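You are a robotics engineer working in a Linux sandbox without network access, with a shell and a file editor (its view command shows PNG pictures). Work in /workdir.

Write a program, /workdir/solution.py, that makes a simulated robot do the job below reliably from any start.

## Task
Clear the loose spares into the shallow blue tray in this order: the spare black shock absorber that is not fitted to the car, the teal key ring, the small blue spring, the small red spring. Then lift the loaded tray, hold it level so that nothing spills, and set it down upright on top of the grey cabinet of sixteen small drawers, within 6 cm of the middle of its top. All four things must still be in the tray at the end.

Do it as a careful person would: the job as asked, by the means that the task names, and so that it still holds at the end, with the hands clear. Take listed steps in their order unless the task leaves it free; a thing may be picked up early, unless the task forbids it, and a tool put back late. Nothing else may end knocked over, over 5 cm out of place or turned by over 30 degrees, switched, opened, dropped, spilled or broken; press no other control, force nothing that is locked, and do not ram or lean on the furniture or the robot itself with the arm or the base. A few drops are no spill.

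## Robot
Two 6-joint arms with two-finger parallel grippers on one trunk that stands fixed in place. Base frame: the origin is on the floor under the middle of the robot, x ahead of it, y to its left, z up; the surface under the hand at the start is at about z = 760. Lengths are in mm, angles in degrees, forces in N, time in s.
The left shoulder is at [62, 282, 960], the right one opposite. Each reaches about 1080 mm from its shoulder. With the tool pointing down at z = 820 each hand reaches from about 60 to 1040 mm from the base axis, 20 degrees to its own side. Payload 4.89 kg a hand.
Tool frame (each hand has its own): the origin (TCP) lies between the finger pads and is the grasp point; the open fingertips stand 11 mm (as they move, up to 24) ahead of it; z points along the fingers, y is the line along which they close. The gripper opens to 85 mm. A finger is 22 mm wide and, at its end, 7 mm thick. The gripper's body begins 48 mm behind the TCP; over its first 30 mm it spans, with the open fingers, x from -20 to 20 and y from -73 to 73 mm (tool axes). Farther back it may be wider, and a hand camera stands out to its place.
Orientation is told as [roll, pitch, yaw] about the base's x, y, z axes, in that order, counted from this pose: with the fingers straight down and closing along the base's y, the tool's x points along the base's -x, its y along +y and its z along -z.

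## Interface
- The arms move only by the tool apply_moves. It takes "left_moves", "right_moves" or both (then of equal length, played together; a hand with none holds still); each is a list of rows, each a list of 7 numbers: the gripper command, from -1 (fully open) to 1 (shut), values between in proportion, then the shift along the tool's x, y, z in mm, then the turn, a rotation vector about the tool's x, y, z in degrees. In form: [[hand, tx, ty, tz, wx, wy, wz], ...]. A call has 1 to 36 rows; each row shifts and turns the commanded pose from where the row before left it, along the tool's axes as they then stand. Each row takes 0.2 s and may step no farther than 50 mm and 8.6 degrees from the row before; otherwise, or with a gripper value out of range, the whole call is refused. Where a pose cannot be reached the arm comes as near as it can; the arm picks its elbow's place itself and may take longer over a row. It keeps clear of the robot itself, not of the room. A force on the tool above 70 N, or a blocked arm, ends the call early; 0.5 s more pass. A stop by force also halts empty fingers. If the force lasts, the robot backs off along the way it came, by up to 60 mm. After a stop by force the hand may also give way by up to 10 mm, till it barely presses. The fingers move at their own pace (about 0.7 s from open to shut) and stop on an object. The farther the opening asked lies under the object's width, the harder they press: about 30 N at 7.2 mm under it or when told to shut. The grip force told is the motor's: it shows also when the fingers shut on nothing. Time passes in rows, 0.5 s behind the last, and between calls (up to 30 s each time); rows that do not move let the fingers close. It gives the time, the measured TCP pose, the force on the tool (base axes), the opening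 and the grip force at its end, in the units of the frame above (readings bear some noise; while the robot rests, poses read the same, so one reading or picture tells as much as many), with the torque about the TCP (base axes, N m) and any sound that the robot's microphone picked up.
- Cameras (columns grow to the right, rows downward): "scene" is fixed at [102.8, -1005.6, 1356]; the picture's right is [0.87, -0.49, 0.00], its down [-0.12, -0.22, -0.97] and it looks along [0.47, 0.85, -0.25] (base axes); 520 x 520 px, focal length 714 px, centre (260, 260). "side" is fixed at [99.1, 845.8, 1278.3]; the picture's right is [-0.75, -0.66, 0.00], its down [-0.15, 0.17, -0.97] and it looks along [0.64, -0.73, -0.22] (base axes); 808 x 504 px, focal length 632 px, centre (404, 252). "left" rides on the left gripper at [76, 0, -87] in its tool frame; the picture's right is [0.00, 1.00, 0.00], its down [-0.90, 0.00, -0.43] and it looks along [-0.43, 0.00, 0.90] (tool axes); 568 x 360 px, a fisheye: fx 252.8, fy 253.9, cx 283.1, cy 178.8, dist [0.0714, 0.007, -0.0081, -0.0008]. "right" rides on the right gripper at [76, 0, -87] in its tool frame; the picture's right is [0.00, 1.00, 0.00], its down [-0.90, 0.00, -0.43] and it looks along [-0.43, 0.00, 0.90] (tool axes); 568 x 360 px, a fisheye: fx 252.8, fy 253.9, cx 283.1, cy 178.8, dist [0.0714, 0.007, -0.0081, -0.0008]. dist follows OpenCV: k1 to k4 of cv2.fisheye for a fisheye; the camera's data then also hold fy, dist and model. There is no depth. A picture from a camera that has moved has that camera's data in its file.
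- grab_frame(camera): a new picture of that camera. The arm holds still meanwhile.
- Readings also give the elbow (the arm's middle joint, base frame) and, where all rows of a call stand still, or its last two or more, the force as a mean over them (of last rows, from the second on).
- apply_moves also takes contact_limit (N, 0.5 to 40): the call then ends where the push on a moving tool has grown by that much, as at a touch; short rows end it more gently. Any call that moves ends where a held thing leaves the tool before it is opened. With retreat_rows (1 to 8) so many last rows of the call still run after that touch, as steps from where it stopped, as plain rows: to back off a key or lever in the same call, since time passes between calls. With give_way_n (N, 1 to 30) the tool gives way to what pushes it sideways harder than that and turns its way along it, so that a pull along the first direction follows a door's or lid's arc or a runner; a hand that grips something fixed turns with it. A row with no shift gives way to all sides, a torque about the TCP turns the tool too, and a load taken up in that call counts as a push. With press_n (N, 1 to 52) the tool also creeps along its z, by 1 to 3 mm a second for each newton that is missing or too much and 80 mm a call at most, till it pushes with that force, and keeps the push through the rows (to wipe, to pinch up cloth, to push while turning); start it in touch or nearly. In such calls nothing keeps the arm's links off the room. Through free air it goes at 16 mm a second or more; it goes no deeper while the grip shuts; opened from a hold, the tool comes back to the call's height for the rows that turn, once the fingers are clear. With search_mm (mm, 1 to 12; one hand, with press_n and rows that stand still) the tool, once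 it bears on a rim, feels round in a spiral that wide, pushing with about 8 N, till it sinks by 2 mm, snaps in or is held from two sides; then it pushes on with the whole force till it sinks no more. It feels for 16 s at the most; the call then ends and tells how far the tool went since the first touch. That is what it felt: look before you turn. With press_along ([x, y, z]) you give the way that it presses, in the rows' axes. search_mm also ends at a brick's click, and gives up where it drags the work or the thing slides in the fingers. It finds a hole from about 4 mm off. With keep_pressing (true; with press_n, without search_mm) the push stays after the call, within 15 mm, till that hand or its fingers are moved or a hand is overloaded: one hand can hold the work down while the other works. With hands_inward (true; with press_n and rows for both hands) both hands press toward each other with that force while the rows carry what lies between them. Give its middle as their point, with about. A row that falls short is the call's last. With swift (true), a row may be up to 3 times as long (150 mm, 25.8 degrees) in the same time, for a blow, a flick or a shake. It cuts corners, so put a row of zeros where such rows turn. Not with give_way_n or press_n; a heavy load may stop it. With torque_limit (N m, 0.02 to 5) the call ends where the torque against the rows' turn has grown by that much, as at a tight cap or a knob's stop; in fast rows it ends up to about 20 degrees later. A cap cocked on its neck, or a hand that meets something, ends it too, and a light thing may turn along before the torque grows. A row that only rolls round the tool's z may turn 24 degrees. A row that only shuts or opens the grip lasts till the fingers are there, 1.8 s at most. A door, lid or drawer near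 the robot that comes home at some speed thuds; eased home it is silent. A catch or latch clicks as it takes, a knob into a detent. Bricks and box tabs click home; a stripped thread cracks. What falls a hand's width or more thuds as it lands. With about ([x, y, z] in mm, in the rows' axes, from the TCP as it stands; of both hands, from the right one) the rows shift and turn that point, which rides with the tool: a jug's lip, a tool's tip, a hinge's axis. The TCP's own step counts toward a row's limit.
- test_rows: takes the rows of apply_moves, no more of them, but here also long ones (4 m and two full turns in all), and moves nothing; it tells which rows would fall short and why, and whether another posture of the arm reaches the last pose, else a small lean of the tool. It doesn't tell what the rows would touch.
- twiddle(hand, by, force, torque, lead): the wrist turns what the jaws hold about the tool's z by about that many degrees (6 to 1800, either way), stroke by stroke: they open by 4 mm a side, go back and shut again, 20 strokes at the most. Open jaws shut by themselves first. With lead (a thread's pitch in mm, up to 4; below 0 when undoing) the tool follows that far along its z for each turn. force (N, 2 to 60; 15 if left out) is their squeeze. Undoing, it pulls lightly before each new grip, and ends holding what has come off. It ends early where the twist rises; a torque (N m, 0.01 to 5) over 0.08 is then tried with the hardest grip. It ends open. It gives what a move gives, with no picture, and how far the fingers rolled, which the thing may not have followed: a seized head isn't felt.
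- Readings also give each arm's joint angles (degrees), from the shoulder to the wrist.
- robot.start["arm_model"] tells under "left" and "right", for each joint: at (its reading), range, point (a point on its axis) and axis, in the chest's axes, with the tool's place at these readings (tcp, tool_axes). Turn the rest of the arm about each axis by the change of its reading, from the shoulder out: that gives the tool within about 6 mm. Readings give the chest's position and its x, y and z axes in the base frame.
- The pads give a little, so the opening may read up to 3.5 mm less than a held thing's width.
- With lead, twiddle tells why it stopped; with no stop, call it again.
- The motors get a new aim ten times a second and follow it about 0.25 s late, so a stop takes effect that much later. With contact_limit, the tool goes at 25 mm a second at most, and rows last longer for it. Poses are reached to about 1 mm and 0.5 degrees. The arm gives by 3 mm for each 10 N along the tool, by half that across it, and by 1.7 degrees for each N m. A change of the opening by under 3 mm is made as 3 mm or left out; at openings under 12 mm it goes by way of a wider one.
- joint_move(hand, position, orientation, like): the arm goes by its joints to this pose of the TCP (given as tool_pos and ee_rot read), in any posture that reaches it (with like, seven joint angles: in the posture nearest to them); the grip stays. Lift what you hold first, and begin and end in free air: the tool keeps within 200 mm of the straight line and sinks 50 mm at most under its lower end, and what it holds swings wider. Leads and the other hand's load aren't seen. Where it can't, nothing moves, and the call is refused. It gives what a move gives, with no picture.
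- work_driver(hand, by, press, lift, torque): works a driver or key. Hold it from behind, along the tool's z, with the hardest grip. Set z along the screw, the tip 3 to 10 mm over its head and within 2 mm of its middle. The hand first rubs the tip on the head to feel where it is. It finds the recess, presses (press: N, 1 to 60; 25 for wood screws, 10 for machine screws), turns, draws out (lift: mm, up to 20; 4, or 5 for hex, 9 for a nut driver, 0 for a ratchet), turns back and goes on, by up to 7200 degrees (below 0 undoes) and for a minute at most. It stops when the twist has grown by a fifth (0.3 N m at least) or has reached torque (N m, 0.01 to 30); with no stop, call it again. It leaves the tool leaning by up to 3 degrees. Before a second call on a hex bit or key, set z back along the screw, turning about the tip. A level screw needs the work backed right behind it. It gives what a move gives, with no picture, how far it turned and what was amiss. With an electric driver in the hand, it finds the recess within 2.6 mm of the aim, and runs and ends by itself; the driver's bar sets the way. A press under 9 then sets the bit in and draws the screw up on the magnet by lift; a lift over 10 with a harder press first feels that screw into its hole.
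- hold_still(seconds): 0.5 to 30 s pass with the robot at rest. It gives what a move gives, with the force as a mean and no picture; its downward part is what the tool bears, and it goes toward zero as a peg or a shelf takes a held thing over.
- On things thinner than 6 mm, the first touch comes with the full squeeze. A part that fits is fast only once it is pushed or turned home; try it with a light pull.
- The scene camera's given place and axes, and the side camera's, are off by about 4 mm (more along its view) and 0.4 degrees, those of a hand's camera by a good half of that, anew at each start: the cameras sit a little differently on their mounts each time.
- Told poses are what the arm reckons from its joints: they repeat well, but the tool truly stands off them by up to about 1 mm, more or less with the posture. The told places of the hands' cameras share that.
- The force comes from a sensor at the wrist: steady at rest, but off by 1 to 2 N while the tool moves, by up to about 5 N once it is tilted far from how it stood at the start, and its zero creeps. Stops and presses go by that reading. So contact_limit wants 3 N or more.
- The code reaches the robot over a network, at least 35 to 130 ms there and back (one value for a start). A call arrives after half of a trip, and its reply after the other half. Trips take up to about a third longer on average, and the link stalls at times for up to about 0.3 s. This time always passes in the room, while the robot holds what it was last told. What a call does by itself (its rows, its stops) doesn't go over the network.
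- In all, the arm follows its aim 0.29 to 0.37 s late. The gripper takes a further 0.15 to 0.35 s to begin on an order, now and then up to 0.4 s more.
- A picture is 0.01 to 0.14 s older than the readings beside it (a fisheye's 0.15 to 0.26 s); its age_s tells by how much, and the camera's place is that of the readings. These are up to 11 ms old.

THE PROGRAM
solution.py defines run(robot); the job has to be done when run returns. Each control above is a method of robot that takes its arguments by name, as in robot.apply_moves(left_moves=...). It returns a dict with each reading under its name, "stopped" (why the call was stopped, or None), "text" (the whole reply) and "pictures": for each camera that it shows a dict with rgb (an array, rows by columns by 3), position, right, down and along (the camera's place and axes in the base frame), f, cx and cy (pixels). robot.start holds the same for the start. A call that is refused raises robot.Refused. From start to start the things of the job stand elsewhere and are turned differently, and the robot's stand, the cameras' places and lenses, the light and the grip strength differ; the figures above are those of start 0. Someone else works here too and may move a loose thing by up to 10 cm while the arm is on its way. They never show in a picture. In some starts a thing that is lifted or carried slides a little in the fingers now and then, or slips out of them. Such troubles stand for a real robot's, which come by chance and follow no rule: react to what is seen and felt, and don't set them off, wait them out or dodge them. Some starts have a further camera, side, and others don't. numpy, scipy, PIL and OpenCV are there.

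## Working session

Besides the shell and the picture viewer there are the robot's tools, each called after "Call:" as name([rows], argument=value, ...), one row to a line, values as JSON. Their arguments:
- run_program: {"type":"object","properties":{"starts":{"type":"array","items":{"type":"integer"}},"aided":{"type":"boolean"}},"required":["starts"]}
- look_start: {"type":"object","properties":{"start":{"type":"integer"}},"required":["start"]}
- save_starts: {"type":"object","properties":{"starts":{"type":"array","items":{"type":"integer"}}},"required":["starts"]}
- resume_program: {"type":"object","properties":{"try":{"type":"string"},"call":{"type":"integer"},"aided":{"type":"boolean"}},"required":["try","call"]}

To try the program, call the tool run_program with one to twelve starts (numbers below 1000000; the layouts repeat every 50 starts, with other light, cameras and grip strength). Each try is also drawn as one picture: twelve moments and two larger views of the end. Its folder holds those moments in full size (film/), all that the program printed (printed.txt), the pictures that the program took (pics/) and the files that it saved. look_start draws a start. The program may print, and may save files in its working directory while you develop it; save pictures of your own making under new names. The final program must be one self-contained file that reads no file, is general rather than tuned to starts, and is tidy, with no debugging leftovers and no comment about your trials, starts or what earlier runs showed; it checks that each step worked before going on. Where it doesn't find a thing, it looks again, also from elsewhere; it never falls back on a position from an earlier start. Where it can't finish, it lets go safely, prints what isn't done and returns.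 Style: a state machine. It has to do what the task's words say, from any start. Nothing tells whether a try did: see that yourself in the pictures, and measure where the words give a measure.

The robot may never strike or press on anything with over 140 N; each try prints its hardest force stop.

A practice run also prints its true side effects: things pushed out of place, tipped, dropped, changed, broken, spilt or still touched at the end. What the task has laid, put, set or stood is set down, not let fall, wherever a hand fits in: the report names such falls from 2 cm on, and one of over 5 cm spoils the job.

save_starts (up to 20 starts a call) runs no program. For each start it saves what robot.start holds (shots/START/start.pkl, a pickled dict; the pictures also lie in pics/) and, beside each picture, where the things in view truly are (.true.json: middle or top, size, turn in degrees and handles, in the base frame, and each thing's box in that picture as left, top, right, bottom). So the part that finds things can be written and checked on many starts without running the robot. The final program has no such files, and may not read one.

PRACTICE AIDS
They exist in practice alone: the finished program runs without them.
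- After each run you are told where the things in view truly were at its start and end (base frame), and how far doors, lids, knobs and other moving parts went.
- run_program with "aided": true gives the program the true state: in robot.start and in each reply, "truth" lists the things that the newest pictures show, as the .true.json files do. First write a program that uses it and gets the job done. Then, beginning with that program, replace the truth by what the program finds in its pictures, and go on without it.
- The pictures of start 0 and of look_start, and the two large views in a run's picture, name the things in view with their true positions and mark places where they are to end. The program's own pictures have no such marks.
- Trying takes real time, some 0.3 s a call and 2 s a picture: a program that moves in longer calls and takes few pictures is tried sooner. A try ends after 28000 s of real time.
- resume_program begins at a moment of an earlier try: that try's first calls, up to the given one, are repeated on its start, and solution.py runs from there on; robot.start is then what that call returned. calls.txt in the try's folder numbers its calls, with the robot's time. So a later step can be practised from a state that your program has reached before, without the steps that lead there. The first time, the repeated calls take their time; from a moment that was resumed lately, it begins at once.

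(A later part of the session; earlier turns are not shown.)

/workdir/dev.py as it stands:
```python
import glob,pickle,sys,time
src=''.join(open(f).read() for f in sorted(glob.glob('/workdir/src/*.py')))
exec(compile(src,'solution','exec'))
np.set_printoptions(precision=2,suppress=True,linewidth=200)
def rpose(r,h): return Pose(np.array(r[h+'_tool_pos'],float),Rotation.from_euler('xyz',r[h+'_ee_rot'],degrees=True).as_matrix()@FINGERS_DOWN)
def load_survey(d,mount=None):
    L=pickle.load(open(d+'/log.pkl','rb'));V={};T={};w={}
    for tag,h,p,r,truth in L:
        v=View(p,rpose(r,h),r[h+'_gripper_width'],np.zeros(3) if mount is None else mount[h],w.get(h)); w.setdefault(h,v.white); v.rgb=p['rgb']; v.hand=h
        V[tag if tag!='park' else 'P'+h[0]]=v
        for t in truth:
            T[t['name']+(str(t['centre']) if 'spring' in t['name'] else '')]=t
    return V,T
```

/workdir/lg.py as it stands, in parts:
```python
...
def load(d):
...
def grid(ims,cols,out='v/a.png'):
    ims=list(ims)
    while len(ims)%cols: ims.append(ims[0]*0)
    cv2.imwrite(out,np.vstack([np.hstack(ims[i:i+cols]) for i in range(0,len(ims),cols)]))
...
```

```bash
cd /workdir && cat src/e_arm.py
```

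```text
# ---------------------------------------------------------------- the arms

def hand_spheres(opening):
    """The gripper, its camera and the wrist's last link as (x, y, z, radius, margin)."""
    tip, half = fingertip_depth(opening), opening / 2
    spheres = [(0, 0, -72, 26, 15), (-44, 0, -97, 24, 15), (84, 0, -97, 23, 15)]
    spheres += [(0, 0, z, 41, 15) for z in range(-125, -270, -35)]
    for side in (1, -1):
        spheres += [(x, side * (half + 3.5), tip - 4, 4, 5) for x in (-7.5, 0, 7.5)]
        spheres += [(x, side * (half + 7), tip - back, 7, 6)
                    for x in (-4, 4) for back in (13, 24, 35)]
        spheres += [(x, side * (half + 14), tip - 48, 13, 9) for x in (-7, 7)]
        spheres += [(0, side * (0.6 * half + 30), tip - 68, 19, 12),
                    (0, side * (0.25 * half + 44), -78, 21, 15)]
    return np.array(spheres, float)


@dataclass
class Load:
    """What a hand holds: a box standing on a pose in the tool frame, and the jaws' opening."""
    pose: Pose
    size: np.ndarray
    width: float

    def spheres(self):
        radius = min(self.size) / 2
        spans = [np.linspace(radius - s / 2, s / 2 - radius, int(s / 20) + 1) for s in self.size]
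        centres = self.pose.outward(box_corners(*spans[:2], (self.size[2] / 2,)))
        return np.column_stack([centres, np.tile([radius, 8], (len(centres), 1))])


class Arm:
    """One arm: its readings, its camera, a model of its links, and plain moves."""
    UPPER_ARM, FOREARM, SIDE_STEP, WRIST_STEP, TOOL_LENGTH = 425.0, 392.0, 134.0, 100.0, 242.0
    LONGEST_REACH, WRIST_RANGE = 806.0, 165.0

    def __init__(self, robot, name):
        self.robot, self.name, self.side = robot, name, 1 if name == "left" else -1
        self.shoulder = np.add(robot.start["chest position"],
                               robot.start["arm_model"][name]["point"][0])
        self.rest = Pose.tool([380.0, 380.0 * self.side, 1200.0])
        self.asked_opening = FULL_OPENING
        self.mount_error, self.white = np.zeros(3), None
        self.load = None
        self._read(robot.start)

    def _read(self, reply):
        turn = Rotation.from_euler("xyz", reply[f"{self.name}_ee_rot"], degrees=True)
        self.pose = Pose(np.array(reply[f"{self.name}_tool_pos"], float),
                         turn.as_matrix() @ FINGERS_DOWN)
        self.opening = float(np.clip(reply[f"{self.name}_gripper_width"], 0, FULL_OPENING))
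        self.force = np.array(reply[f"{self.name}_wrist_force"], float)

    def spheres(self, poses, opening, load=None):
        """Spheres round the arm at each pose, and how hard each pose is to take (inf: not)."""
        at, axes = np.array([p.at for p in poses]), np.array([p.axes for p in poses])
        along = axes[:, :, 2]
        wrist = at - self.TOOL_LENGTH * along
        out = wrist - self.shoulder
        bearing = np.arctan2(out[:, 1], out[:, 0]) + self.side * np.arcsin(
            np.minimum(self.SIDE_STEP / np.hypot(out[:, 0], out[:, 1]), 1))
        ahead = np.column_stack([np.cos(bearing), np.sin(bearing), np.zeros(len(at))])
        left = np.cross(UP, ahead)
        link = unit(np.cross(along, left))
        knee = wrist - self.WRIST_STEP * link
        forearm_end = knee + self.side * self.SIDE_STEP * left
        span = forearm_end - self.shoulder
        reach = np.linalg.norm(span, axis=1, keepdims=True)
        part = (self.UPPER_ARM ** 2 - self.FOREARM ** 2 + reach ** 2) / (2 * reach)
        rise = np.sqrt(np.maximum(self.UPPER_ARM ** 2 - part ** 2, 0))
        elbow = self.shoulder + unit(span) * part + np.cross(unit(span), left) * rise
        links = [knee + t * link for t in (-20, 15, 55)]
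        links += [knee + self.side * t * left for t in (45, 90, 125, 150)]
        links += [forearm_end + t * (elbow - forearm_end) for t in np.arange(0.12, 1, 0.14)]
        hand = np.vstack([hand_spheres(opening)] + ([load.spheres()] if load else []))
        centres = np.concatenate([at[:, None] + hand[:, :3] @ axes.transpose(0, 2, 1),
                                  np.stack(links, axis=1)], axis=1)
        radii = np.append(hand[:, 3], np.full(len(links), 46.0))
        margins = np.append(hand[:, 4], np.full(len(links), 25.0))
        twist = np.degrees(np.arccos(np.clip(-(axes[:, :, 0] * link).sum(axis=1), -1, 1)))
        reach = reach[:, 0]
        strain = 0.3 * (twist / 180) ** 2 + ramp(reach, 770, self.LONGEST_REACH) ** 2
        possible = (reach < self.LONGEST_REACH) & (reach > 230) & (twist < self.WRIST_RANGE)
        return (centres, radii, margins), np.where(possible, strain, np.inf)

    def follow(self, poses, **options):
        """Move through poses, one row each. Returns why the move stopped early, or None."""
        command = float(1 - 2 * self.asked_opening / FULL_OPENING)
        rows = [[command, *before.inward(pose.at).tolist(), *before.turn_to(pose).tolist()]
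                for before, pose in zip([self.pose, *poses], poses)]
        for first in range(0, len(rows), 36):
            reply = self.robot.apply_moves(**{f"{self.name}_moves": rows[first:first + 36]},
                                           **options)
            self._read(reply)
            if reply["stopped"]:
                return reply["stopped"]
            if np.linalg.norm(self.pose.at - poses[first:first + 36][-1].at) > 8:
                return "it fell short"
        return None

    def shift(self, vector, step=12.0, **options):
        return self.follow(self.pose.steps_to(self.pose.shifted(vector), step, 5.0), **options)

    def grip(self, opening):
        """Open or shut the jaws and wait for them; returns the opening that they came to."""
        if opening != self.asked_opening:
            self.asked_opening = opening
            self.follow([self.pose])
        return self.opening

    def look(self):
        picture = self.robot.grab_frame(camera=self.name)["pictures"][self.name]
        view = View(picture, self.pose, self.opening, self.mount_error, self.white)
        self.white = view.white if self.white is None else self.white
        return view

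    def calibrate(self, views):
        """Measure the camera's place in open-jawed views, and return them corrected."""
        self.mount_error = self.mount_error + measure_mount_error(views)
        return [View(v.picture, v.tool, v.opening, self.mount_error, self.white) for v in views]


# ---------------------------------------------------------------- planning

def pose_costs(room, arm, poses, opening, load=None, ignore=()):
    spheres, strain = arm.spheres(poses, opening, load)
    return strain + 4 * room.risk(*spheres, ignore) ** 2


def eased_path(start, goal, whole_turns, step, turn):
    """Poses from start to goal that set off and arrive gently.

    The turn about the vertical is kept apart from the lean, so a level load stays level.
    """
    yaw = wrapped(goal.yaw - start.yaw) + 360 * whole_turns
    lean = start.turn_to(Pose(goal.at, turned(UP, -yaw) @ goal.axes))
    rows = max(np.linalg.norm(goal.at - start.at) / step, (abs(yaw) + np.linalg.norm(lean)) / turn)
    if rows < 0.01:
        return []
    count = int(rows) + 3
    speeds = np.minimum(np.minimum(np.arange(1, count + 1), np.arange(count, 0, -1)) / 2, 1)
    parts = (np.cumsum(speeds) / speeds.sum())[:, None]
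    axes = (Rotation.from_rotvec(parts * yaw * UP, degrees=True).as_matrix() @ start.axes
            @ Rotation.from_rotvec(parts * lean, degrees=True).as_matrix())
    return [Pose(start.at + part * (goal.at - start.at), a) for part, a in zip(parts, axes)]


def plan_route(room, arm, goal, step=45.0, turn=8.0, ignore=()):
    """The best way for the tool to the goal (straight, or up, over and down), or None."""
    start = arm.pose
    routes = [[]]
    for lift, pull in product((0, 30, 60, 110, 180, 260), (0, 120, 240)):
        height = max(start.at[2], goal.at[2]) + lift
        over = [np.array([*pose.at[:2], height]) for pose in (start, goal)]
        if pull:
            over = [over[0] - [pull, 0, 0], over[1] - [pull, 0, 0]]
        routes.append([Pose(over[0], start.axes), Pose(over[1], goal.axes)])
    best_cost, best = np.inf, None
    other_way = -np.sign(wrapped(goal.yaw - start.yaw))
    for corners, whole_turns in product(routes, (0, other_way)):
        stops = [start, *corners, goal]
        turning = len(corners) // 2
        path = [pose for index, (a, b) in enumerate(zip(stops, stops[1:]))
                for pose in eased_path(a, b, whole_turns * (index == turning), step, turn)]
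        if not path:
            return []
        spheres, strain = arm.spheres(path, arm.opening, arm.load)
        if np.isinf(strain[2:]).any():
            continue
        centres, radii, margins = spheres
        between = (centres[1:] + centres[:-1]) / 2
        risk = room.risk(np.concatenate([centres[2:], between[1:]]), radii + 8, margins + 2, ignore)
        cost = 10 * (np.minimum(risk, 10) ** 2).sum() + len(path)
        if cost < best_cost and np.isfinite(room.risk(centres[2:], radii, margins, ignore)).all():
            best_cost, best = cost, path
    return best


def viewing_poses(room, arm, point, seen_at, yaws):
    """Clear tool poses of one orientation that have the point at each of seen_at in the tool
    frame, or as much to one side. Returns their cost and the poses; yaws are in order of liking.
    """
    poses, costs = [], []
    for (rank, yaw), pitch, roll, aside in product(enumerate(yaws), range(0, 45, 8),
                                                   (0, -15, 15), (0, -40, 40)):
        axes = Pose.tool(point, yaw, pitch, roll).axes
        poses += [Pose(point - axes @ np.add(at, (0, aside, 0)), axes) for at in seen_at]
        costs.append(0.15 * rank + (pitch / 25) ** 2 + (roll / 20) ** 2 + (aside / 50) ** 2)
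    costs += pose_costs(room, arm, poses, arm.opening, arm.load).reshape(len(costs), -1).sum(axis=1)
    first = costs.argmin() * len(seen_at)
    return costs.min(), poses[first:first + len(seen_at)]


@dataclass
class Grasp:
    arm: Arm
    pose: Pose
    opening: float
    width: float
    cost: float = 0.0


def jaws_at(point, ground, yaw, pitch, roll, width):
    """The tool pose whose jaws, shut to width, hold the point with their lowest corner at ground."""
    axes = Pose.tool(point, yaw, pitch, roll).axes
    tip = np.array([np.clip(pitch / 5, -4, 4), 0, fingertip_depth(width)])
    corners = box_corners((-11, 11), (-width / 2 - 7, width / 2 + 7), (tip[2],))
    height = ground - ((corners - tip) @ axes[2]).min()
    on_axis = point + axes[:, 2] * (height - point[2]) / axes[2, 2]
    return Pose(on_axis - axes @ tip, axes)


def ranked(room, grasps, ignore):
    """The grasps that can be reached, also from above, the cheapest first."""
    for arm, opening in {(grasp.arm, grasp.opening) for grasp in grasps}:
        group = [g for g in grasps if g.arm is arm and g.opening == opening]
        costs = [pose_costs(room, arm, [g.pose.shifted(lift * UP) for g in group], opening,
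                            ignore=ignore) for lift in (0, HOVER)]
        for grasp, cost in zip(group, np.max(costs, axis=0)):
            grasp.cost += cost
    return sorted((g for g in grasps if np.isfinite(g.cost)), key=lambda g: g.cost)


def spare_grasps(room, arms, spare, place):
    """Ways to take a spare from above, across its length; the jaws square up a skewed one."""
    skews = (range(-90, 90, 15) if place.upright
             else {"shock": (-8, 0, 8), "spring": (-20, -10, 0, 10, 20),
                   "fob": range(-50, 51, 10)}[spare.kind])
    above_ground = 9.0 if place.upright else 1.0
    grasps = []
    for skew, flip, pitch, roll in product(skews, (0, 180), range(-36, 37, 6), (0, -4, 4, -8, 8)):
        slant = 0 if place.upright else np.radians(skew)
        pose = jaws_at(place.middle, place.pose.at[2] + above_ground,
                       place.pose.yaw + skew + flip, pitch, roll, spare.width)
        opening = round(np.hypot(spare.length * np.sin(slant), spare.width * np.cos(slant))) + 15
        cost = (pitch / 22) ** 2 + (roll / 5) ** 2 + (slant / 0.4) ** 2
        grasps += [Grasp(arm, pose, opening, spare.width, cost) for arm in arms]
    return ranked(room, grasps, (spare,))


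def tray_grasps(room, arms, tray, pitches, pinches=False):
    """Ways to take the tray across its width or, with pinches, by one of its walls."""
    holds = [([x, 0], 0, TRAY_SIZE[1], FULL_OPENING, 2.5, (x / 25) ** 2)
             for x in range(-24, 25, 12)]
    if pinches:
        ends = (TRAY_SIZE - TRAY_WALL) / 2
        for side, along in product((1, -1), (-20, 0, 20)):
            cost = 0.5 + (along / 25) ** 2
            holds += [([along, side * ends[1]], 0, TRAY_WALL, 17.0, 6.0, cost),
                      ([side * ends[0], along / 2], 90, TRAY_WALL, 17.0, 6.0, cost + 0.3)]
    grasps = []
    for (spot, yaw, width, opening, lift, cost), flip, pitch in product(holds, (0, 180), pitches):
        pose = jaws_at(tray.outward([*spot, 11]), tray.at[2] + lift, tray.yaw + yaw + flip,
                       pitch, 0, width)
        grasps += [Grasp(arm, pose, opening, width, cost + (pitch / 40) ** 2) for arm in arms]
    return ranked(room, grasps, ("tray",))


def cabinet_spot(room, arm, tray_in_hand):
    """The tool pose that stands the held tray near the middle of the cabinet, with its cost."""
    poses, costs = [], []
    for x, y, yaw in product((0, -8, -16), (-15, 0, 15), range(0, 360, 10)):
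        tray = room.cabinet @ Pose.level([x, y, CABINET_SIZE[2]], yaw)
        poses.append(tray @ tray_in_hand.inverse())
        costs.append((x / 25) ** 2 + (y / 30) ** 2)
    costs = costs + pose_costs(room, arm, [p.shifted(OVER_CABINET * UP) for p in poses],
                               FULL_OPENING, ignore=("tray",))
    return costs.min(), poses[costs.argmin()]


def final_grasp(room, arms, tray):
    """The best grasp of the tray from which the same arm can stand it on the cabinet."""
    best = None
    grasps = tray_grasps(room, arms, tray, (-28, -22, -16, 0, 16, 22, 28))
    for grasp in grasps:
        if best is not None and grasp.cost >= best.cost:
            break
        grasp.cost += cabinet_spot(room, grasp.arm, grasp.pose.inverse() @ tray)[0]
        if np.isfinite(grasp.cost) and (best is None or grasp.cost < best.cost):
            best = grasp
    return best


def tray_handicap(room, arms, tray):
    """How awkward it is to load the tray where it stands, and to take it up from there."""
    grasp = final_grasp(room, arms, tray)
    over = [tray @ Pose.tool([x, 0, 30], yaw) for x in (-20, 20) for yaw in (90, -90)]
    loading = [pose_costs(room, arm, over, 25.0, ignore=("tray",)).reshape(2, 2).min(axis=1).max()
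               for arm in arms]
    return (grasp.cost if grasp else np.inf) + loading[1]


def better_stand(room, arms, grasp):
    """A clear, handy place on the bench to which this grasp can bring the tray, or None."""
    spots = ground_grid((460, -200), (760, 260), 15.0, BENCH_Z).reshape(-1, 3)
    clearance = room.gaps(spots + 8 * UP, ignore=("tray",))
    merit = np.minimum(clearance, 130) - 0.1 * np.linalg.norm(spots - room.tray.at, axis=1)
    in_hand = grasp.pose.inverse() @ room.tray
    best_cost, best = np.inf, None
    for spot, turn in product(spots[np.argsort(-merit)[:12:4]], range(-90, 91, 30)):
        tray = Pose.level(spot, room.tray.yaw + turn)
        cost = (turn / 150) ** 2 + pose_costs(room, grasp.arm, [tray @ in_hand.inverse()],
                                              grasp.opening, ignore=("tray",))[0]
        if cost < best_cost:
            cost += tray_handicap(room, arms, tray)
        if cost < best_cost:
            best_cost, best = cost, tray
    return best


def footprint(spare, size):
    """Points on the ground that a spare covers, in its own frame."""
    points = ground_grid(-size / 2, size / 2 + 0.1, 2.0, 0).reshape(-1, 3)
    x, y = np.abs(points[:, 0]), np.abs(points[:, 1])
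    if spare.kind == "shock":
        return points[(x < 25) | (y < 4)]
    if spare.kind == "fob":
        ring = ground_grid((12, -11), (36, 12), 2.0, 0).reshape(-1, 3)
        return np.vstack([points[x / 22 + y / 16 < 1.1], ring])
    return points[np.hypot(x, y) < size[0] / 2 + 1]


def tray_spot(room, arm, contents, spare, load):
    """The tool pose that lays the held spare on a free part of the tray's floor, with its cost.

    Where walls or earlier spares leave the fingers no room, the pose is a little higher.
    """
    grid = ground_grid((-100, -100), (100, 100), 1.0, 0)
    beyond = np.maximum(np.abs(grid[..., 0]) - TRAY_SIZE[0] / 2,
                        np.abs(grid[..., 1]) - TRAY_SIZE[1] / 2) + TRAY_WALL
    heights = np.where(beyond > -1, TRAY_SIZE[2] - TRAY_FLOOR, 0.0)
    for other, place in contents.items():
        index = (place.pose.outward(footprint(other, place.size))[:, :2] + 100).round().astype(int)
        np.maximum.at(heights, tuple(np.clip(index, 0, 199).T), place.size[2])
    heights = ndimage.maximum_filter(heights, 3)
    room_left = ndimage.distance_transform_edt(heights == 0)

    opening = load.width + RELEASE_GAP
    tip = fingertip_depth(opening)
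    fingers = np.array([[x, side * (opening / 2 + y), tip - back] for side in (1, -1)
                        for x, (y, back) in product((-11, -4, 4, 11), ((0, 0), (7, 0), (7, 10)))]
                       + [[x, side * (opening / 2 + 13.5), tip - 5]
                          for side, x in product((1, -1), (-8, 0, 8))])
    fingers, body = load.pose.inward(fingers), footprint(spare, load.size)
    yaws = range(0, 360, 15) if spare.kind == "spring" else (80, 90, 100, 260, 270, 280)
    spots = ground_grid((-38, -26), (39, 27), 2.0, 0).reshape(-1, 1, 3)
    poses, costs = [], []
    for yaw in yaws:
        def under(field, points):
            index = (spots + points @ turned(UP, yaw).T + 100).round().astype(int)
            return field[index[..., 0], index[..., 1]]

        raised = np.maximum(under(heights, fingers) + 0.5 - fingers[:, 2], 0).max(axis=1)
        rests_on = under(heights, body).max(axis=1)
        cost = (np.maximum(raised, rests_on) / 6 + 3 * (rests_on > 0)
                + 50 * (under(beyond, body).max(axis=1) > -1)
                + 2 * ramp(under(room_left, body).min(axis=1), 6, 0) ** 2
                + 0.3 * ramp(under(room_left, fingers).min(axis=1), 3, 0)
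                - (spare.kind != "spring") * np.abs(spots[:, 0, 0]) / 20)
        for index in np.argsort(cost)[:4]:
            lift = TRAY_FLOOR + max(raised[index], rests_on[index])
            spot = Pose.level(spots[index, 0] + lift * UP, yaw)
            poses.append(room.tray @ spot @ load.pose.inverse())
            costs.append(cost[index])
    ignore = ("tray", *SPARES)
    costs = costs + pose_costs(room, arm, poses, opening, ignore=ignore)
    costs += arm.spheres([pose.shifted(HOVER * UP) for pose in poses], opening)[1]
    return costs.min(), poses[costs.argmin()]
```

```bash
cd /workdir && cat src/f_job.py devwrap.py
```

```text
# ---------------------------------------------------------------- the job

class Setback(Exception):
    """A step did not work; the job goes on from a fresh look."""


class Job:
    """The state machine. A state is a method that returns the next state, or None at the end."""
    HIGH_VIEWS = (((500, 200, 1250), 0, 15), ((700, 250, 1250), 0, 15))
    BENCH_VIEWS = {
        "left": (((600, 380, 1000), -30, 0), ((720, 230, 980), -90, 0), ((760, -40, 960), -25, 15),
                 ((620, 20, 980), -90, 0), ((450, 100, 1000), 0, 0)),
        "right": (((430, -300, 1000), 0, 0), ((640, -400, 940), 45, 0), ((790, -200, 930), 10, 10),
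                  ((740, -100, 960), 110, 0), ((620, -200, 980), 90, 0))}
    GROUND_GUESS = BENCH_Z + 15
    MOST_SETBACKS = 8

    def __init__(self, robot):
        self.arms = Arm(robot, "left"), Arm(robot, "right")
        self.room = Room()
        self.contents = {}
        self.spare = self.arm = self.grasp = None
        self.setbacks = self.tray_shifts = 0

    def run(self):
        state = self.survey
        while state is not None:
            try:
                state = state()
            except Setback as setback:
                print(f"Setback: {setback}.")
                self.setbacks += 1
                state = self.recover if self.setbacks < self.MOST_SETBACKS else None

    # ---- moves and looks that the states share

    def go(self, arm, goal, **options):
        for other in self.arms:
            if other is not arm and np.linalg.norm(other.pose.at - other.rest.at) > 20:
                self.travel(other, other.rest)
        self.travel(arm, goal, **options)

    def travel(self, arm, goal, **options):
        pace = {"step": 25.0, "turn": 5.0} if arm.load else {}
        path = plan_route(self.room, arm, goal, **pace, **options)
        if path is None:
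            raise Setback(f"there is no clear way for the {arm.name} arm")
        stopped = arm.follow(path)
        self.check_grip(arm)
        if stopped:
            raise Setback(f"the {arm.name} arm stopped: {stopped}")

    def check_grip(self, arm):
        if arm.load and arm.opening < 0.6 * arm.load.width:
            below = arm.pose @ arm.load.pose
            below = Pose.level([*below.at[:2], BENCH_Z], below.yaw)
            if self.spare:
                self.room.spares[self.spare] = Place(below, arm.load.size)
            else:
                self.room.tray = below
            arm.load = None
            raise Setback(f"the {self.spare.name if self.spare else 'tray'} is not in the hand")

    def look_at(self, arms, point, seen_at, yaws):
        """Views of a point by the arm that is best placed for it."""
        plans = [(*viewing_poses(self.room, arm, point, seen_at, yaws), arm) for arm in arms]
        cost, poses, arm = min(plans, key=lambda plan: plan[0] - plan[2].side * point[1] / 400)
        if not np.isfinite(cost):
            raise Setback("there is no place to look from")
        views = []
        for pose in poses:
            self.go(arm, pose)
            views.append(arm.look())
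        return views

    def note_spare(self, spare, place):
        self.room.spares[spare] = place

    def note_tray(self, tray):
        self.room.tray = tray

    def look_at_tray(self, arm):
        last = self.room.tray
        yaws = sorted(range(-150, 151, 30), key=lambda yaw: abs(wrapped(yaw - arm.pose.yaw - 180)))
        for seen_at in ((50, 0, 105), (40, 0, 220), (90, 120, 220), (0, -120, 220)):
            view, = self.look_at([arm], last.at + 10 * UP, [seen_at], yaws)
            tray = find_tray([view], last.at - 190, last.at + 190, last.at[2])
            if tray is not None:
                turn = 180 * (abs(wrapped(tray.yaw - last.yaw)) > 90)
                self.note_tray(tray @ Pose.level(np.zeros(3), turn))
                if seen_at[2] > 150 or np.linalg.norm(tray.at - last.at) > 30:
                    return self.look_at_tray(arm)
                return view
        raise Setback("the tray is not where it was")

    def lower(self, arm, goal, feel=0.0):
        """Come down to the goal, and by feel farther; returns how far above it a touch came."""
        near = goal.shifted(3 * UP)
        path = arm.pose.steps_to(near.shifted(18 * UP), 5.0, 2.0)
        path += path[-1].steps_to(near, 2.0, 2.0)
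        path += near.steps_to(goal.shifted(-feel * UP), 0.8, 2.0)
        arm.follow(path, contact_limit=4)
        self.check_grip(arm)
        return arm.pose.at[2] - goal.at[2]

    def close_on(self, arm, pose, size, width):
        arm.grip(0)
        arm.load = Load(arm.pose.inverse() @ pose, size, max(arm.opening, width - 4))
        self.check_grip(arm)

    def release(self, arm, opening):
        arm.grip(opening)
        pose, arm.load = arm.pose @ arm.load.pose, None
        return pose

    # ---- states

    def survey(self):
        left, right = self.arms
        views = {}
        for arm in (right, left):
            self.travel(arm, arm.rest)
            views[arm] = [arm.look()]
        for pose in self.HIGH_VIEWS:
            self.go(left, Pose.tool(*pose))
            views[left].append(left.look())
        self.room.cabinet = find_cabinet(views[left][1:])
        if self.room.cabinet is None:
            raise Setback("the cabinet is not in sight")
        for arm in self.arms:
            for pose in self.BENCH_VIEWS[arm.name]:
                self.go(arm, Pose.tool(*pose))
                views[arm].append(arm.look())
            views[arm] = arm.calibrate(views[arm])
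        self.room.cabinet = fit_cabinet(views[left] + views[right], self.room.cabinet)
        self.room.clutter = Clutter(self.room.cabinet)
        near = views[left][3:] + views[right][1:]
        self.note_tray(find_tray(near, (250, -550), (1100, 550)))
        for spare in SPARES:
            group = candidates(near, spare, self.GROUND_GUESS)[0][2]
            self.note_spare(spare, place_of(spare, group, self.GROUND_GUESS))
        self.room.take_in(views[left] + views[right])
        return self.choose

    def choose(self):
        self.spare = None
        if self.tray_shifts < 3 and tray_handicap(self.room, self.arms, self.room.tray) > 2.5:
            return self.shift_tray
        self.spare = next((spare for spare in SPARES if spare not in self.contents), None)
        return self.locate if self.spare else self.take_tray

    def locate(self):
        last = self.room.spares[self.spare]
        for height, yaws in ((125, (0, -30, 30, -60, 60, -90, 90)), (190, (90, -90, 60, -60, 0))):
            views = self.look_at(self.arms, last.middle, ((30, 55, height), (30, -55, height)), yaws)
            found = [c for c in candidates(views, self.spare, last.middle[2])
                     if len(c[2]) > 1 and np.linalg.norm(c[1] - last.middle) < 200]
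            if found:
                place = place_of(self.spare, found[0][2], last.middle[2])
                self.note_spare(self.spare, place)
                self.room.take_in(views)
                near = height < 150 and np.linalg.norm(place.middle - last.middle) < 40
                return self.pick if near else self.locate
        raise Setback(f"the {self.spare.name} is not where it was")

    def pick(self):
        spare, place = self.spare, self.room.spares[self.spare]
        grasp = self.grasp = spare_grasps(self.room, self.arms, spare, place)[0]
        arm = self.arm = grasp.arm
        arm.grip(grasp.opening)
        self.go(arm, grasp.pose.shifted(HOVER * UP))
        seen = [s for s in sightings(arm.look(), spare, place.middle[2]) if s.miss(place.middle) < 6]
        if not seen:
            raise Setback(f"the {spare.name} has moved")
        shift = seen[0].at_height(place.middle[2]) - place.middle
        place.pose, goal = place.pose.shifted(shift), grasp.pose.shifted(shift)
        above = self.lower(arm, goal, feel=0 if place.upright else 10)
        if above > 5:
            raise Setback(f"something is in the way of the {spare.name}")
        if not place.upright:
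            place.pose = place.pose.shifted((above + 1) * UP)
            arm.shift(1.5 * UP)
        self.close_on(arm, place.pose, place.size, spare.width)
        del self.room.spares[spare]
        arm.shift(HOVER * UP, step=8)
        self.check_grip(arm)
        arm.look()
        return self.put

    def put(self):
        spare, arm = self.spare, self.arm
        self.look_at_tray(arm)
        cost, goal = tray_spot(self.room, arm, self.contents, spare, arm.load)
        self.go(arm, goal.shifted(35 * UP))
        arm.look()
        if self.lower(arm, goal, feel=3) > 11:
            raise Setback(f"the {spare.name} met something above the tray's floor")
        size = arm.load.size
        self.contents[spare] = Place(
            self.room.tray.inverse() @ self.release(arm, arm.opening + RELEASE_GAP), size)
        arm.shift(HOVER * UP, step=8)
        arm.grip(FULL_OPENING)
        self.look_at_tray(arm)
        return self.choose

    def grip_tray(self, grasp):
        arm = self.arm = grasp.arm
        self.grasp = grasp
        arm.grip(grasp.opening)
        self.go(arm, grasp.pose.shifted(HOVER * UP))
        arm.look()
        if self.lower(arm, grasp.pose) > 3:
            raise Setback("something is in the way of the tray")
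        self.close_on(arm, self.room.tray, TRAY_SIZE, grasp.width)
        self.room.tray = None
        arm.shift(30 * UP, step=5)
        self.check_grip(arm)
        arm.look()

    def shift_tray(self):
        self.tray_shifts += 1
        arm = tray_grasps(self.room, self.arms, self.room.tray, (-20, 0, 20), True)[0].arm
        self.look_at_tray(arm)
        grasp = tray_grasps(self.room, [arm], self.room.tray, (-20, 0, 20), True)[0]
        stand = better_stand(self.room, self.arms, grasp)
        self.grip_tray(grasp)
        goal = stand @ arm.load.pose.inverse()
        self.go(arm, goal.shifted(30 * UP))
        arm.look()
        self.lower(arm, goal, feel=6)
        self.release(arm, grasp.opening)
        self.note_tray(stand)
        arm.shift(HOVER * UP, step=8)
        arm.grip(FULL_OPENING)
        self.look_at_tray(arm)
        return self.choose

    def take_tray(self):
        arm = final_grasp(self.room, self.arms, self.room.tray).arm
        arm.grip(FULL_OPENING)
        self.look_at_tray(arm)
        self.grip_tray(final_grasp(self.room, [arm], self.room.tray))
        return self.set_tray

    def set_tray(self):
        arm = self.arm
        goal = cabinet_spot(self.room, arm, arm.load.pose)[1]
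        self.go(arm, goal.shifted(OVER_CABINET * UP))
        arm.look()
        self.lower(arm, goal, feel=8)
        self.release(arm, FULL_OPENING)
        arm.shift(-70 * arm.pose.axes[:, 2], step=8)
        arm.look()
        self.travel(arm, arm.rest)
        return None

    def recover(self):
        for arm in self.arms:
            if not arm.load and arm.opening < 12:
                arm.grip(25)
            if arm.pose.at[2] < BENCH_Z + 80:
                arm.shift(HOVER * UP, step=8)
            if arm.load:
                return self.put if self.spare else self.set_tray
            arm.grip(FULL_OPENING)
        return self.choose


def run(robot):
    Job(robot).run()


# ======== development logging
import pickle as _pickle, time as _time, traceback as _tb
_LOG = []; _TXT = open('log.txt', 'w'); _TRUTH = {}
def _say(*a):
    print(*a, file=_TXT, flush=True)
def _f(v): return '[' + ' '.join('%.1f' % x for x in np.ravel(v)) + ']'
def _desc(p):
    R = turned(UP, -p.yaw) @ p.axes
    if p.axes[2, 2] > 0: return '%s yaw %.1f tilt %.1f' % (_f(p.at), p.yaw, np.degrees(np.arccos(min(1, p.axes[2, 2]))))
    return '%s yaw %.0f pitch %.0f roll %.0f' % (_f(p.at), wrapped(p.yaw + 180), -np.degrees(np.arcsin(R[2, 0])), np.degrees(np.arcsin(R[1, 2])))
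class _Spy:
    def __init__(s, robot): s.r = robot; s.start = robot.start; s.Refused = robot.Refused; s.n = 0; s.truth = None
    def __getattr__(s, name):
        def call(**kw):
            r = getattr(s.r, name)(**kw); s.n += 1
            if name == 'grab_frame': s.truth = r.get('truth')
            else:
                h = 'left' if 'left_moves' in kw else 'right'
                rows = kw.get(h + '_moves', [])
                _say('   #%d %s %s n%d t%.0f' % (s.n, name[:5], h[0], len(rows), r['clock']), _f(r[h + '_tool_pos']), _f(r[h + '_ee_rot']), 'w', r[h + '_gripper_width'], r[h + '_finger_force'], 'F', _f(r[h + '_wrist_force']), (r['stopped'] or '')[:110])
            return r
        return call
def _new(x):
    k = (x['name'], tuple(x['centre']), x.get('yaw')); n = k not in _TRUTH; _TRUTH[k] = 1
    return n
_look = Arm.look
def _look2(arm):
    v = _look(arm); t = arm.robot.truth
    _LOG.append(dict(n=arm.robot.n, hand=arm.name, picture=v.picture, tool=(v.tool.at, v.tool.axes), opening=v.opening, mount=arm.mount_error.copy(), white=arm.white, truth=t, state=_STATE[0]))
    _say('   #%d look %d %s' % (arm.robot.n, len(_LOG) - 1, arm.name[0]), ' | '.join('%s %s %.0f' % (x['name'][:9], _f(x['centre']), x.get('yaw',0)) + (' tilt %.0f' % x['tilt'] if x.get('tilt') else '') for x in (t or []) if 'centre' in x and x['name'] in ('shock absorber','parts tray','key ring','shock spring') and _new(x)) if _STATE[0] != 'survey' else '')
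    return v
Arm.look = _look2
_STATE = ['']
_SNAPS = []
def _snap(job, tag, extra=None):
    r = job.room; P = lambda p: None if p is None else (p.at.copy(), p.axes.copy())
    _SNAPS.append(dict(tag=tag, n=len(_LOG), extra=extra, cabinet=P(r.cabinet), tray=P(r.tray), filled=None if r.clutter is None else np.packbits(r.clutter.filled),
        spares={s.name: (P(p.pose), p.size) for s, p in r.spares.items()}, contents={s.name: (P(p.pose), p.size) for s, p in job.contents.items()},
        arms=[(P(a.pose), a.opening, a.load and (P(a.load.pose), a.load.size, a.load.width)) for a in job.arms], spare=job.spare and job.spare.name))
def _wrap(name):
    f = getattr(Job, name)
    def g(self, *a, **k):
        if not a and not k:
            _snap(self, name); _STATE[0] = name; _say('==', name, self.spare.name if self.spare else '', 'cpu %.0f' % _time.process_time())
        try: r = f(self, *a, **k)
        except Setback as e:
            if not hasattr(e, 'said'): _say('  !!', name, e); e.said = 1
            if name == 'travel': _snap(self, 'fail', (a[0].name, a[1].at, a[1].axes))
            raise
        if name == 'note_spare': _say('  noted', a[0].name, _desc(a[1].pose), _f(a[1].size))
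        if name == 'note_tray': _say('  noted tray', _desc(a[0]))
        if name == 'lower': _say('  lower goal', _desc(a[1]), 'above %.1f' % r, 'cost', '%.1f' % self.grasp.cost if self.grasp else '')
        if name == 'survey' and self.room.cabinet: _say('  cabinet', _desc(self.room.cabinet), 'mounts', *[_f(x.mount_error) for x in self.arms])
        return r
    setattr(Job, name, g)
for _n, _v in list(vars(Job).items()):
    if callable(_v) and not _n.startswith('_') and _n != 'run' and not isinstance(_v, staticmethod): _wrap(_n)
def run(robot):
    try: Job(_Spy(robot)).run()
    except Exception:
        _say(_tb.format_exc()); print(_tb.format_exc()[-600:])
    _pickle.dump(_LOG, open('log.pkl', 'wb')); _pickle.dump((_SNAPS, {k: v for k, v in robot.start.items() if k != 'pictures'}), open('snaps.pkl', 'wb'))
```

```bash
cd /workdir && cat lg.py t7.py lo.sh su.py ed.py; ls runs shots | head -100
```

```text
from dev import *
def load(d):
    L=pickle.load(open(d+'/log.pkl','rb')); V=[]
    mount={}
    for e in L: mount[e['hand']]=e['mount']
    for e in L:
        v=View(e['picture'],Pose(*e['tool']),e['opening'],mount[e['hand']],e['white']); v.rgb=e['picture']['rgb']; v.e=e; v.truth={}
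        for t in e['truth'] or []: v.truth.setdefault(t['name'],[]).append(t)
        V.append(v)
    return V
def show(d,idx,cols=2,sc=1.0,out='v/a.png',crop=None):
    L=pickle.load(open(d+'/log.pkl','rb')); ims=[]
    for i in idx:
        im=L[i]['picture']['rgb']
        if crop: im=im[crop[1]:crop[3],crop[0]:crop[2]]
        im=cv2.resize(np.ascontiguousarray(im[:,:,::-1]),None,fx=sc,fy=sc,interpolation=cv2.INTER_CUBIC if sc>1 else cv2.INTER_AREA)
        cv2.putText(im,'%d %s'%(i,L[i]['state']),(4,14),0,0.45,(0,255,255),1); ims.append(im)
    grid(ims,cols,out)
def grid(ims,cols,out='v/a.png'):
    ims=list(ims)
    while len(ims)%cols: ims.append(ims[0]*0)
    cv2.imwrite(out,np.vstack([np.hstack(ims[i:i+cols]) for i in range(0,len(ims),cols)]))
import types
def snaps(d): return pickle.load(open(d+'/snaps.pkl','rb'))[0]
def restore(d,i):
    S,st=pickle.load(open(d+'/snaps.pkl','rb')); s=S[i]; job=Job(types.SimpleNamespace(start=st)); r=job.room; P=lambda p: None if p is None else Pose(*p)
    by={x.name:x for x in SPARES}
    r.cabinet=P(s['cabinet']); r.tray=P(s['tray'])
    if s['filled'] is not None:
        r.clutter=Clutter(r.cabinet); f=r.clutter.filled; r.clutter.filled=np.unpackbits(s['filled'])[:f.size].reshape(f.shape).astype(bool)
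    r.spares={by[k]:Place(P(p),z) for k,(p,z) in s['spares'].items()}; job.contents={by[k]:Place(P(p),z) for k,(p,z) in s['contents'].items()}
    for a,(p,o,l) in zip(job.arms,s['arms']): a.pose=P(p); a.opening=a.asked_opening=o; a.load=l and Load(P(l[0]),l[1],l[2])
    job.spare=by.get(s['spare']); job.extra=s['extra']
    return job
def desc(p):
    R = turned(UP, -p.yaw) @ p.axes
    if p.axes[2, 2] > 0: return '%s yaw %.1f tilt %.1f' % (p.at, p.yaw, np.degrees(np.arccos(min(1, p.axes[2, 2]))))
    return '%s yaw %.0f pitch %.0f roll %.0f' % (p.at, wrapped(p.yaw + 180), -np.degrees(np.arcsin(R[2, 0])), np.degrees(np.arcsin(R[1, 2])))
def heights(room,c,r=16,step=2):
    C=room.clutter;C.distance(np.zeros((1,3)));solid=C._distances==0
    H=np.where(solid.any(2),solid.sum(2)*5-1,0)
    i,j=((c[:2]-C.LOW[:2])/5).round().astype(int)
    for a in range(i+r,i-r-1,-step): print(' '.join('%3d'%H[a,b] if H[a,b] else '  .' for b in range(j+r,j-r-1,-step)))
if __name__=='__main__':
    a=sys.argv; show(a[1],eval(a[2]),int(a[3]),float(a[4]),crop=eval(a[5]) if len(a)>5 else None)
from lg import *
def tray_true(v):
    t=v.truth['parts tray'][0]; return Pose.level([*t['centre'][:2],t['centre'][2]-10],t['yaw'])
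if __name__=='__main__':
  ims=[]
  for d in ['runs/010_start11','runs/011_start3','runs/011_start10','runs/011_start19']:
    V=load(d); i=[k for k,v in enumerate(V) if v.e['state']=='take_tray'][0]
    for v in (V[i-1],V[i]):
        tray=fit_tray([v],tray_true(v))
        g=tray.outward(ground_grid((-42,-56),(42,56),0.4,12)[...,[1,0,2]]); px=v.project(g)
        rgb=np.stack([sample(v.rgb[...,c].astype(float),px) for c in range(3)],-1)
        r,b,l=[sample(x,px) for x in (v.red,v.blue,v.light)]
        r0,b0=np.median(r[20:-20,20:-20]),np.median(b[20:-20,20:-20]); print(d,v.hand,round(r0,2),round(b0,2),round(np.median(l),2))
        f=lambda x,s:np.repeat(np.clip(128+x*s,0,255)[...,None],3,2)
        ims+=[np.hstack([rgb[...,::-1],f(r-r0,70),f(b-b0,400)]).astype(np.uint8)]
  grid(ims,2); 
#!/bin/bash
# lo.sh run start from-pattern [to-pattern]: compact log
sed -n "/${3:-noted tray}/,/${4:-XXXX}/p" /workdir/runs/$(printf %03d $1)_start$2/log.txt | grep -v "^== choose" | grep -Ev "look [0-9]+ [lr] $" | sed -E 's/stopped in row ([0-9]+) \((left|right) hand\): /STOP\1 /; s/the force on the tool changed.*/touch/; s/apply //; s/^ +/ /' | cut -c1-${W:-170}
import sys,glob,re
def summary(d):
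    L=open(d+'/log.txt').read().splitlines(); out=[]; cur=''
    for i,l in enumerate(L):
        if l.startswith('=='):
            n=l.split(' cpu')[0][3:].strip()
            if n.startswith(('choose','locate','survey','recover','confirm')): continue
            out.append('\n  '+n.replace('shock absorber','shock').replace(' spring','').replace(' ring','')+':')
        elif 'lower goal' in l:
            m=re.search(r'yaw (\S+) pitch (\S+) roll (\S+) above (\S+) cost ?(\S*)',l)
            arm=re.search(r'apply (\w)',L[i-1]).group(1)
            out.append(' %s y%s p%s r%s ab%s'%(arm,*m.groups()[:4])+(' c'+m.group(5) if 'pick' in ''.join(out).split('\n')[-1] or 'tray' in ''.join(out).split('\n')[-1] else ''))
            w=[re.search(r' w (\S+)',x).group(1) for x in L[i+1:i+4] if ' w ' in x]
            out.append(' w'+'/'.join(dict.fromkeys(w)))
        elif '!!' in l: out.append(' !!'+l.split('!!')[1][:110])
        elif 'Error' in l: out.append('\n  '+l[:200])
        elif 'stopped' in l and 'changed by as much' not in l: out.append(' STOP('+l.split('hand): ')[-1][:40]+')')
    s=''.join(out).replace('\n  put',' -> put')
    s=re.sub(r' -> put \w+:',' -> put',s)
    print(d[5:],s)
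for d in sorted(glob.glob('runs/%03d_start%s'%(int(sys.argv[1]),sys.argv[2] if len(sys.argv)>2 else '*'))): summary(d)
def sub(p,a,b,n=1):
    p='/workdir/src/'+p; s=open(p).read(); assert a in s,(p,a); open(p,'w').write(s.replace(a,b) if n==0 else s.replace(a,b,n))
def between(p,a,b,new):
    p='/workdir/src/'+p; s=open(p).read(); i=s.index(a); j=s.index(b,i) if b else len(s); open(p,'w').write(s[:i]+new+s[j:])
runs:
003_start0
004_start1
004_start10
004_start11
004_start13
004_start16
004_start19
004_start3
004_start8
005_start0
006_start0
007_start0
008_start0
009_start11
010_start11
011_start1
011_start10
011_start13
011_start17
011_start19
011_start3
012_start11

shots:
0
1
10
11
12
13
14
15
16
17
18
19
2
20
21
22
23
24
25
26
27
28
29
3
4
5
6
7
8
9
```

```bash
cd /workdir && cat dev.py && sed -i "s/v.hand/v.e['hand']/" t7.py && python t7.py
```

```text
import glob,pickle,sys,time
src=''.join(open(f).read() for f in sorted(glob.glob('/workdir/src/*.py')))
exec(compile(src,'solution','exec'))
np.set_printoptions(precision=2,suppress=True,linewidth=200)
def rpose(r,h): return Pose(np.array(r[h+'_tool_pos'],float),Rotation.from_euler('xyz',r[h+'_ee_rot'],degrees=True).as_matrix()@FINGERS_DOWN)
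def load_survey(d,mount=None):
    L=pickle.load(open(d+'/log.pkl','rb'));V={};T={};w={}
    for tag,h,p,r,truth in L:
        v=View(p,rpose(r,h),r[h+'_gripper_width'],np.zeros(3) if mount is None else mount[h],w.get(h)); w.setdefault(h,v.white); v.rgb=p['rgb']; v.hand=h
        V[tag if tag!='park' else 'P'+h[0]]=v
        for t in truth:
            T[t['name']+(str(t['centre']) if 'spring' in t['name'] else '')]=t
    return V,T
runs/010_start11 right -0.57 0.42 0.37
runs/010_start11 left -0.51 0.41 0.39
runs/011_start3 right -0.45 0.37 0.4
runs/011_start3 left -0.42 0.36 0.37
runs/011_start10 left -0.47 0.39 0.38
runs/011_start10 left -0.46 0.39 0.38
runs/011_start19 left -0.51 0.4 0.36
runs/011_start19 left -0.52 0.39 0.36
```

View /workdir/v/a.png

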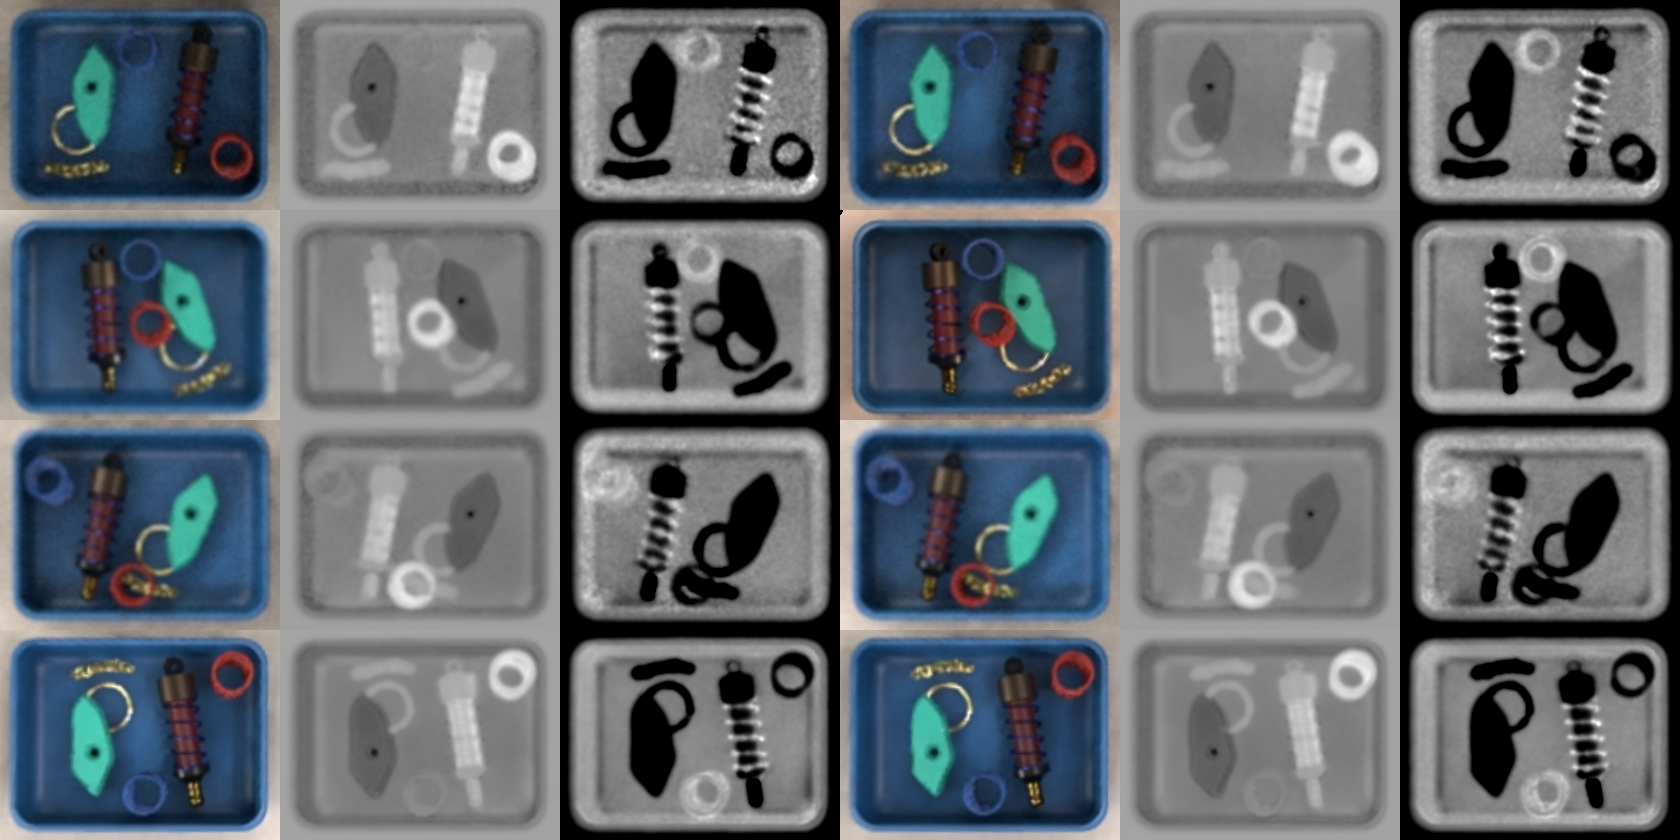

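```bash
cd /workdir && python - <<'E'
from lg import *
for d in ['runs/011_start3','runs/011_start1']:
    L=pickle.load(open(d+'/log.pkl','rb'))
    print(d,[(i,e['state'],round(e['opening'])) for i,e in enumerate(L) if e['state']!='survey'])
E
```

```text
runs/011_start3 [(14, 'locate', 85), (15, 'locate', 85), (16, 'pick', 35), (17, 'pick', 16), (18, 'put', 16), (19, 'put', 16), (20, 'put', 85), (21, 'locate', 85), (22, 'locate', 85), (23, 'pick', 46), (24, 'locate', 85), (25, 'locate', 85), (26, 'pick', 41), (27, 'pick', 19), (28, 'put', 19), (29, 'put', 19), (30, 'put', 85), (31, 'locate', 85), (32, 'locate', 85), (33, 'pick', 30), (34, 'pick', 15), (35, 'put', 15), (36, 'put', 15), (37, 'put', 85), (38, 'locate', 85), (39, 'locate', 85), (40, 'pick', 29), (41, 'pick', 15), (42, 'put', 15), (43, 'put', 15), (44, 'put', 85), (45, 'take_tray', 85), (46, 'take_tray', 85), (47, 'take_tray', 75), (48, 'set_tray', 75), (49, 'set_tray', 85)]
runs/011_start1 [(14, 'shift_tray', 85), (15, 'shift_tray', 16), (16, 'shift_tray', 0), (17, 'shift_tray', 0), (18, 'shift_tray', 85), (19, 'shift_tray', 85), (20, 'shift_tray', 85), (21, 'shift_tray', 17), (22, 'shift_tray', 4), (23, 'shift_tray', 3), (24, 'shift_tray', 85)]
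```

```bash
cd /workdir && python - <<'E'
from lg import *
ims=[]
for d,idx in [('runs/011_start3',[17,19,27,29,36,46,47,48,49]),('runs/011_start1',[15,22,23])]:
    L=pickle.load(open(d+'/log.pkl','rb'))
    for i in idx:
        im=np.ascontiguousarray(L[i]['picture']['rgb'][:,40:-40,::-1]); cv2.putText(im,'%d %s'%(i,L[i]['state']),(4,14),0,0.45,(0,255,255),1); ims.append(im)
grid(ims,3)
E
```

```text
(no output)
```

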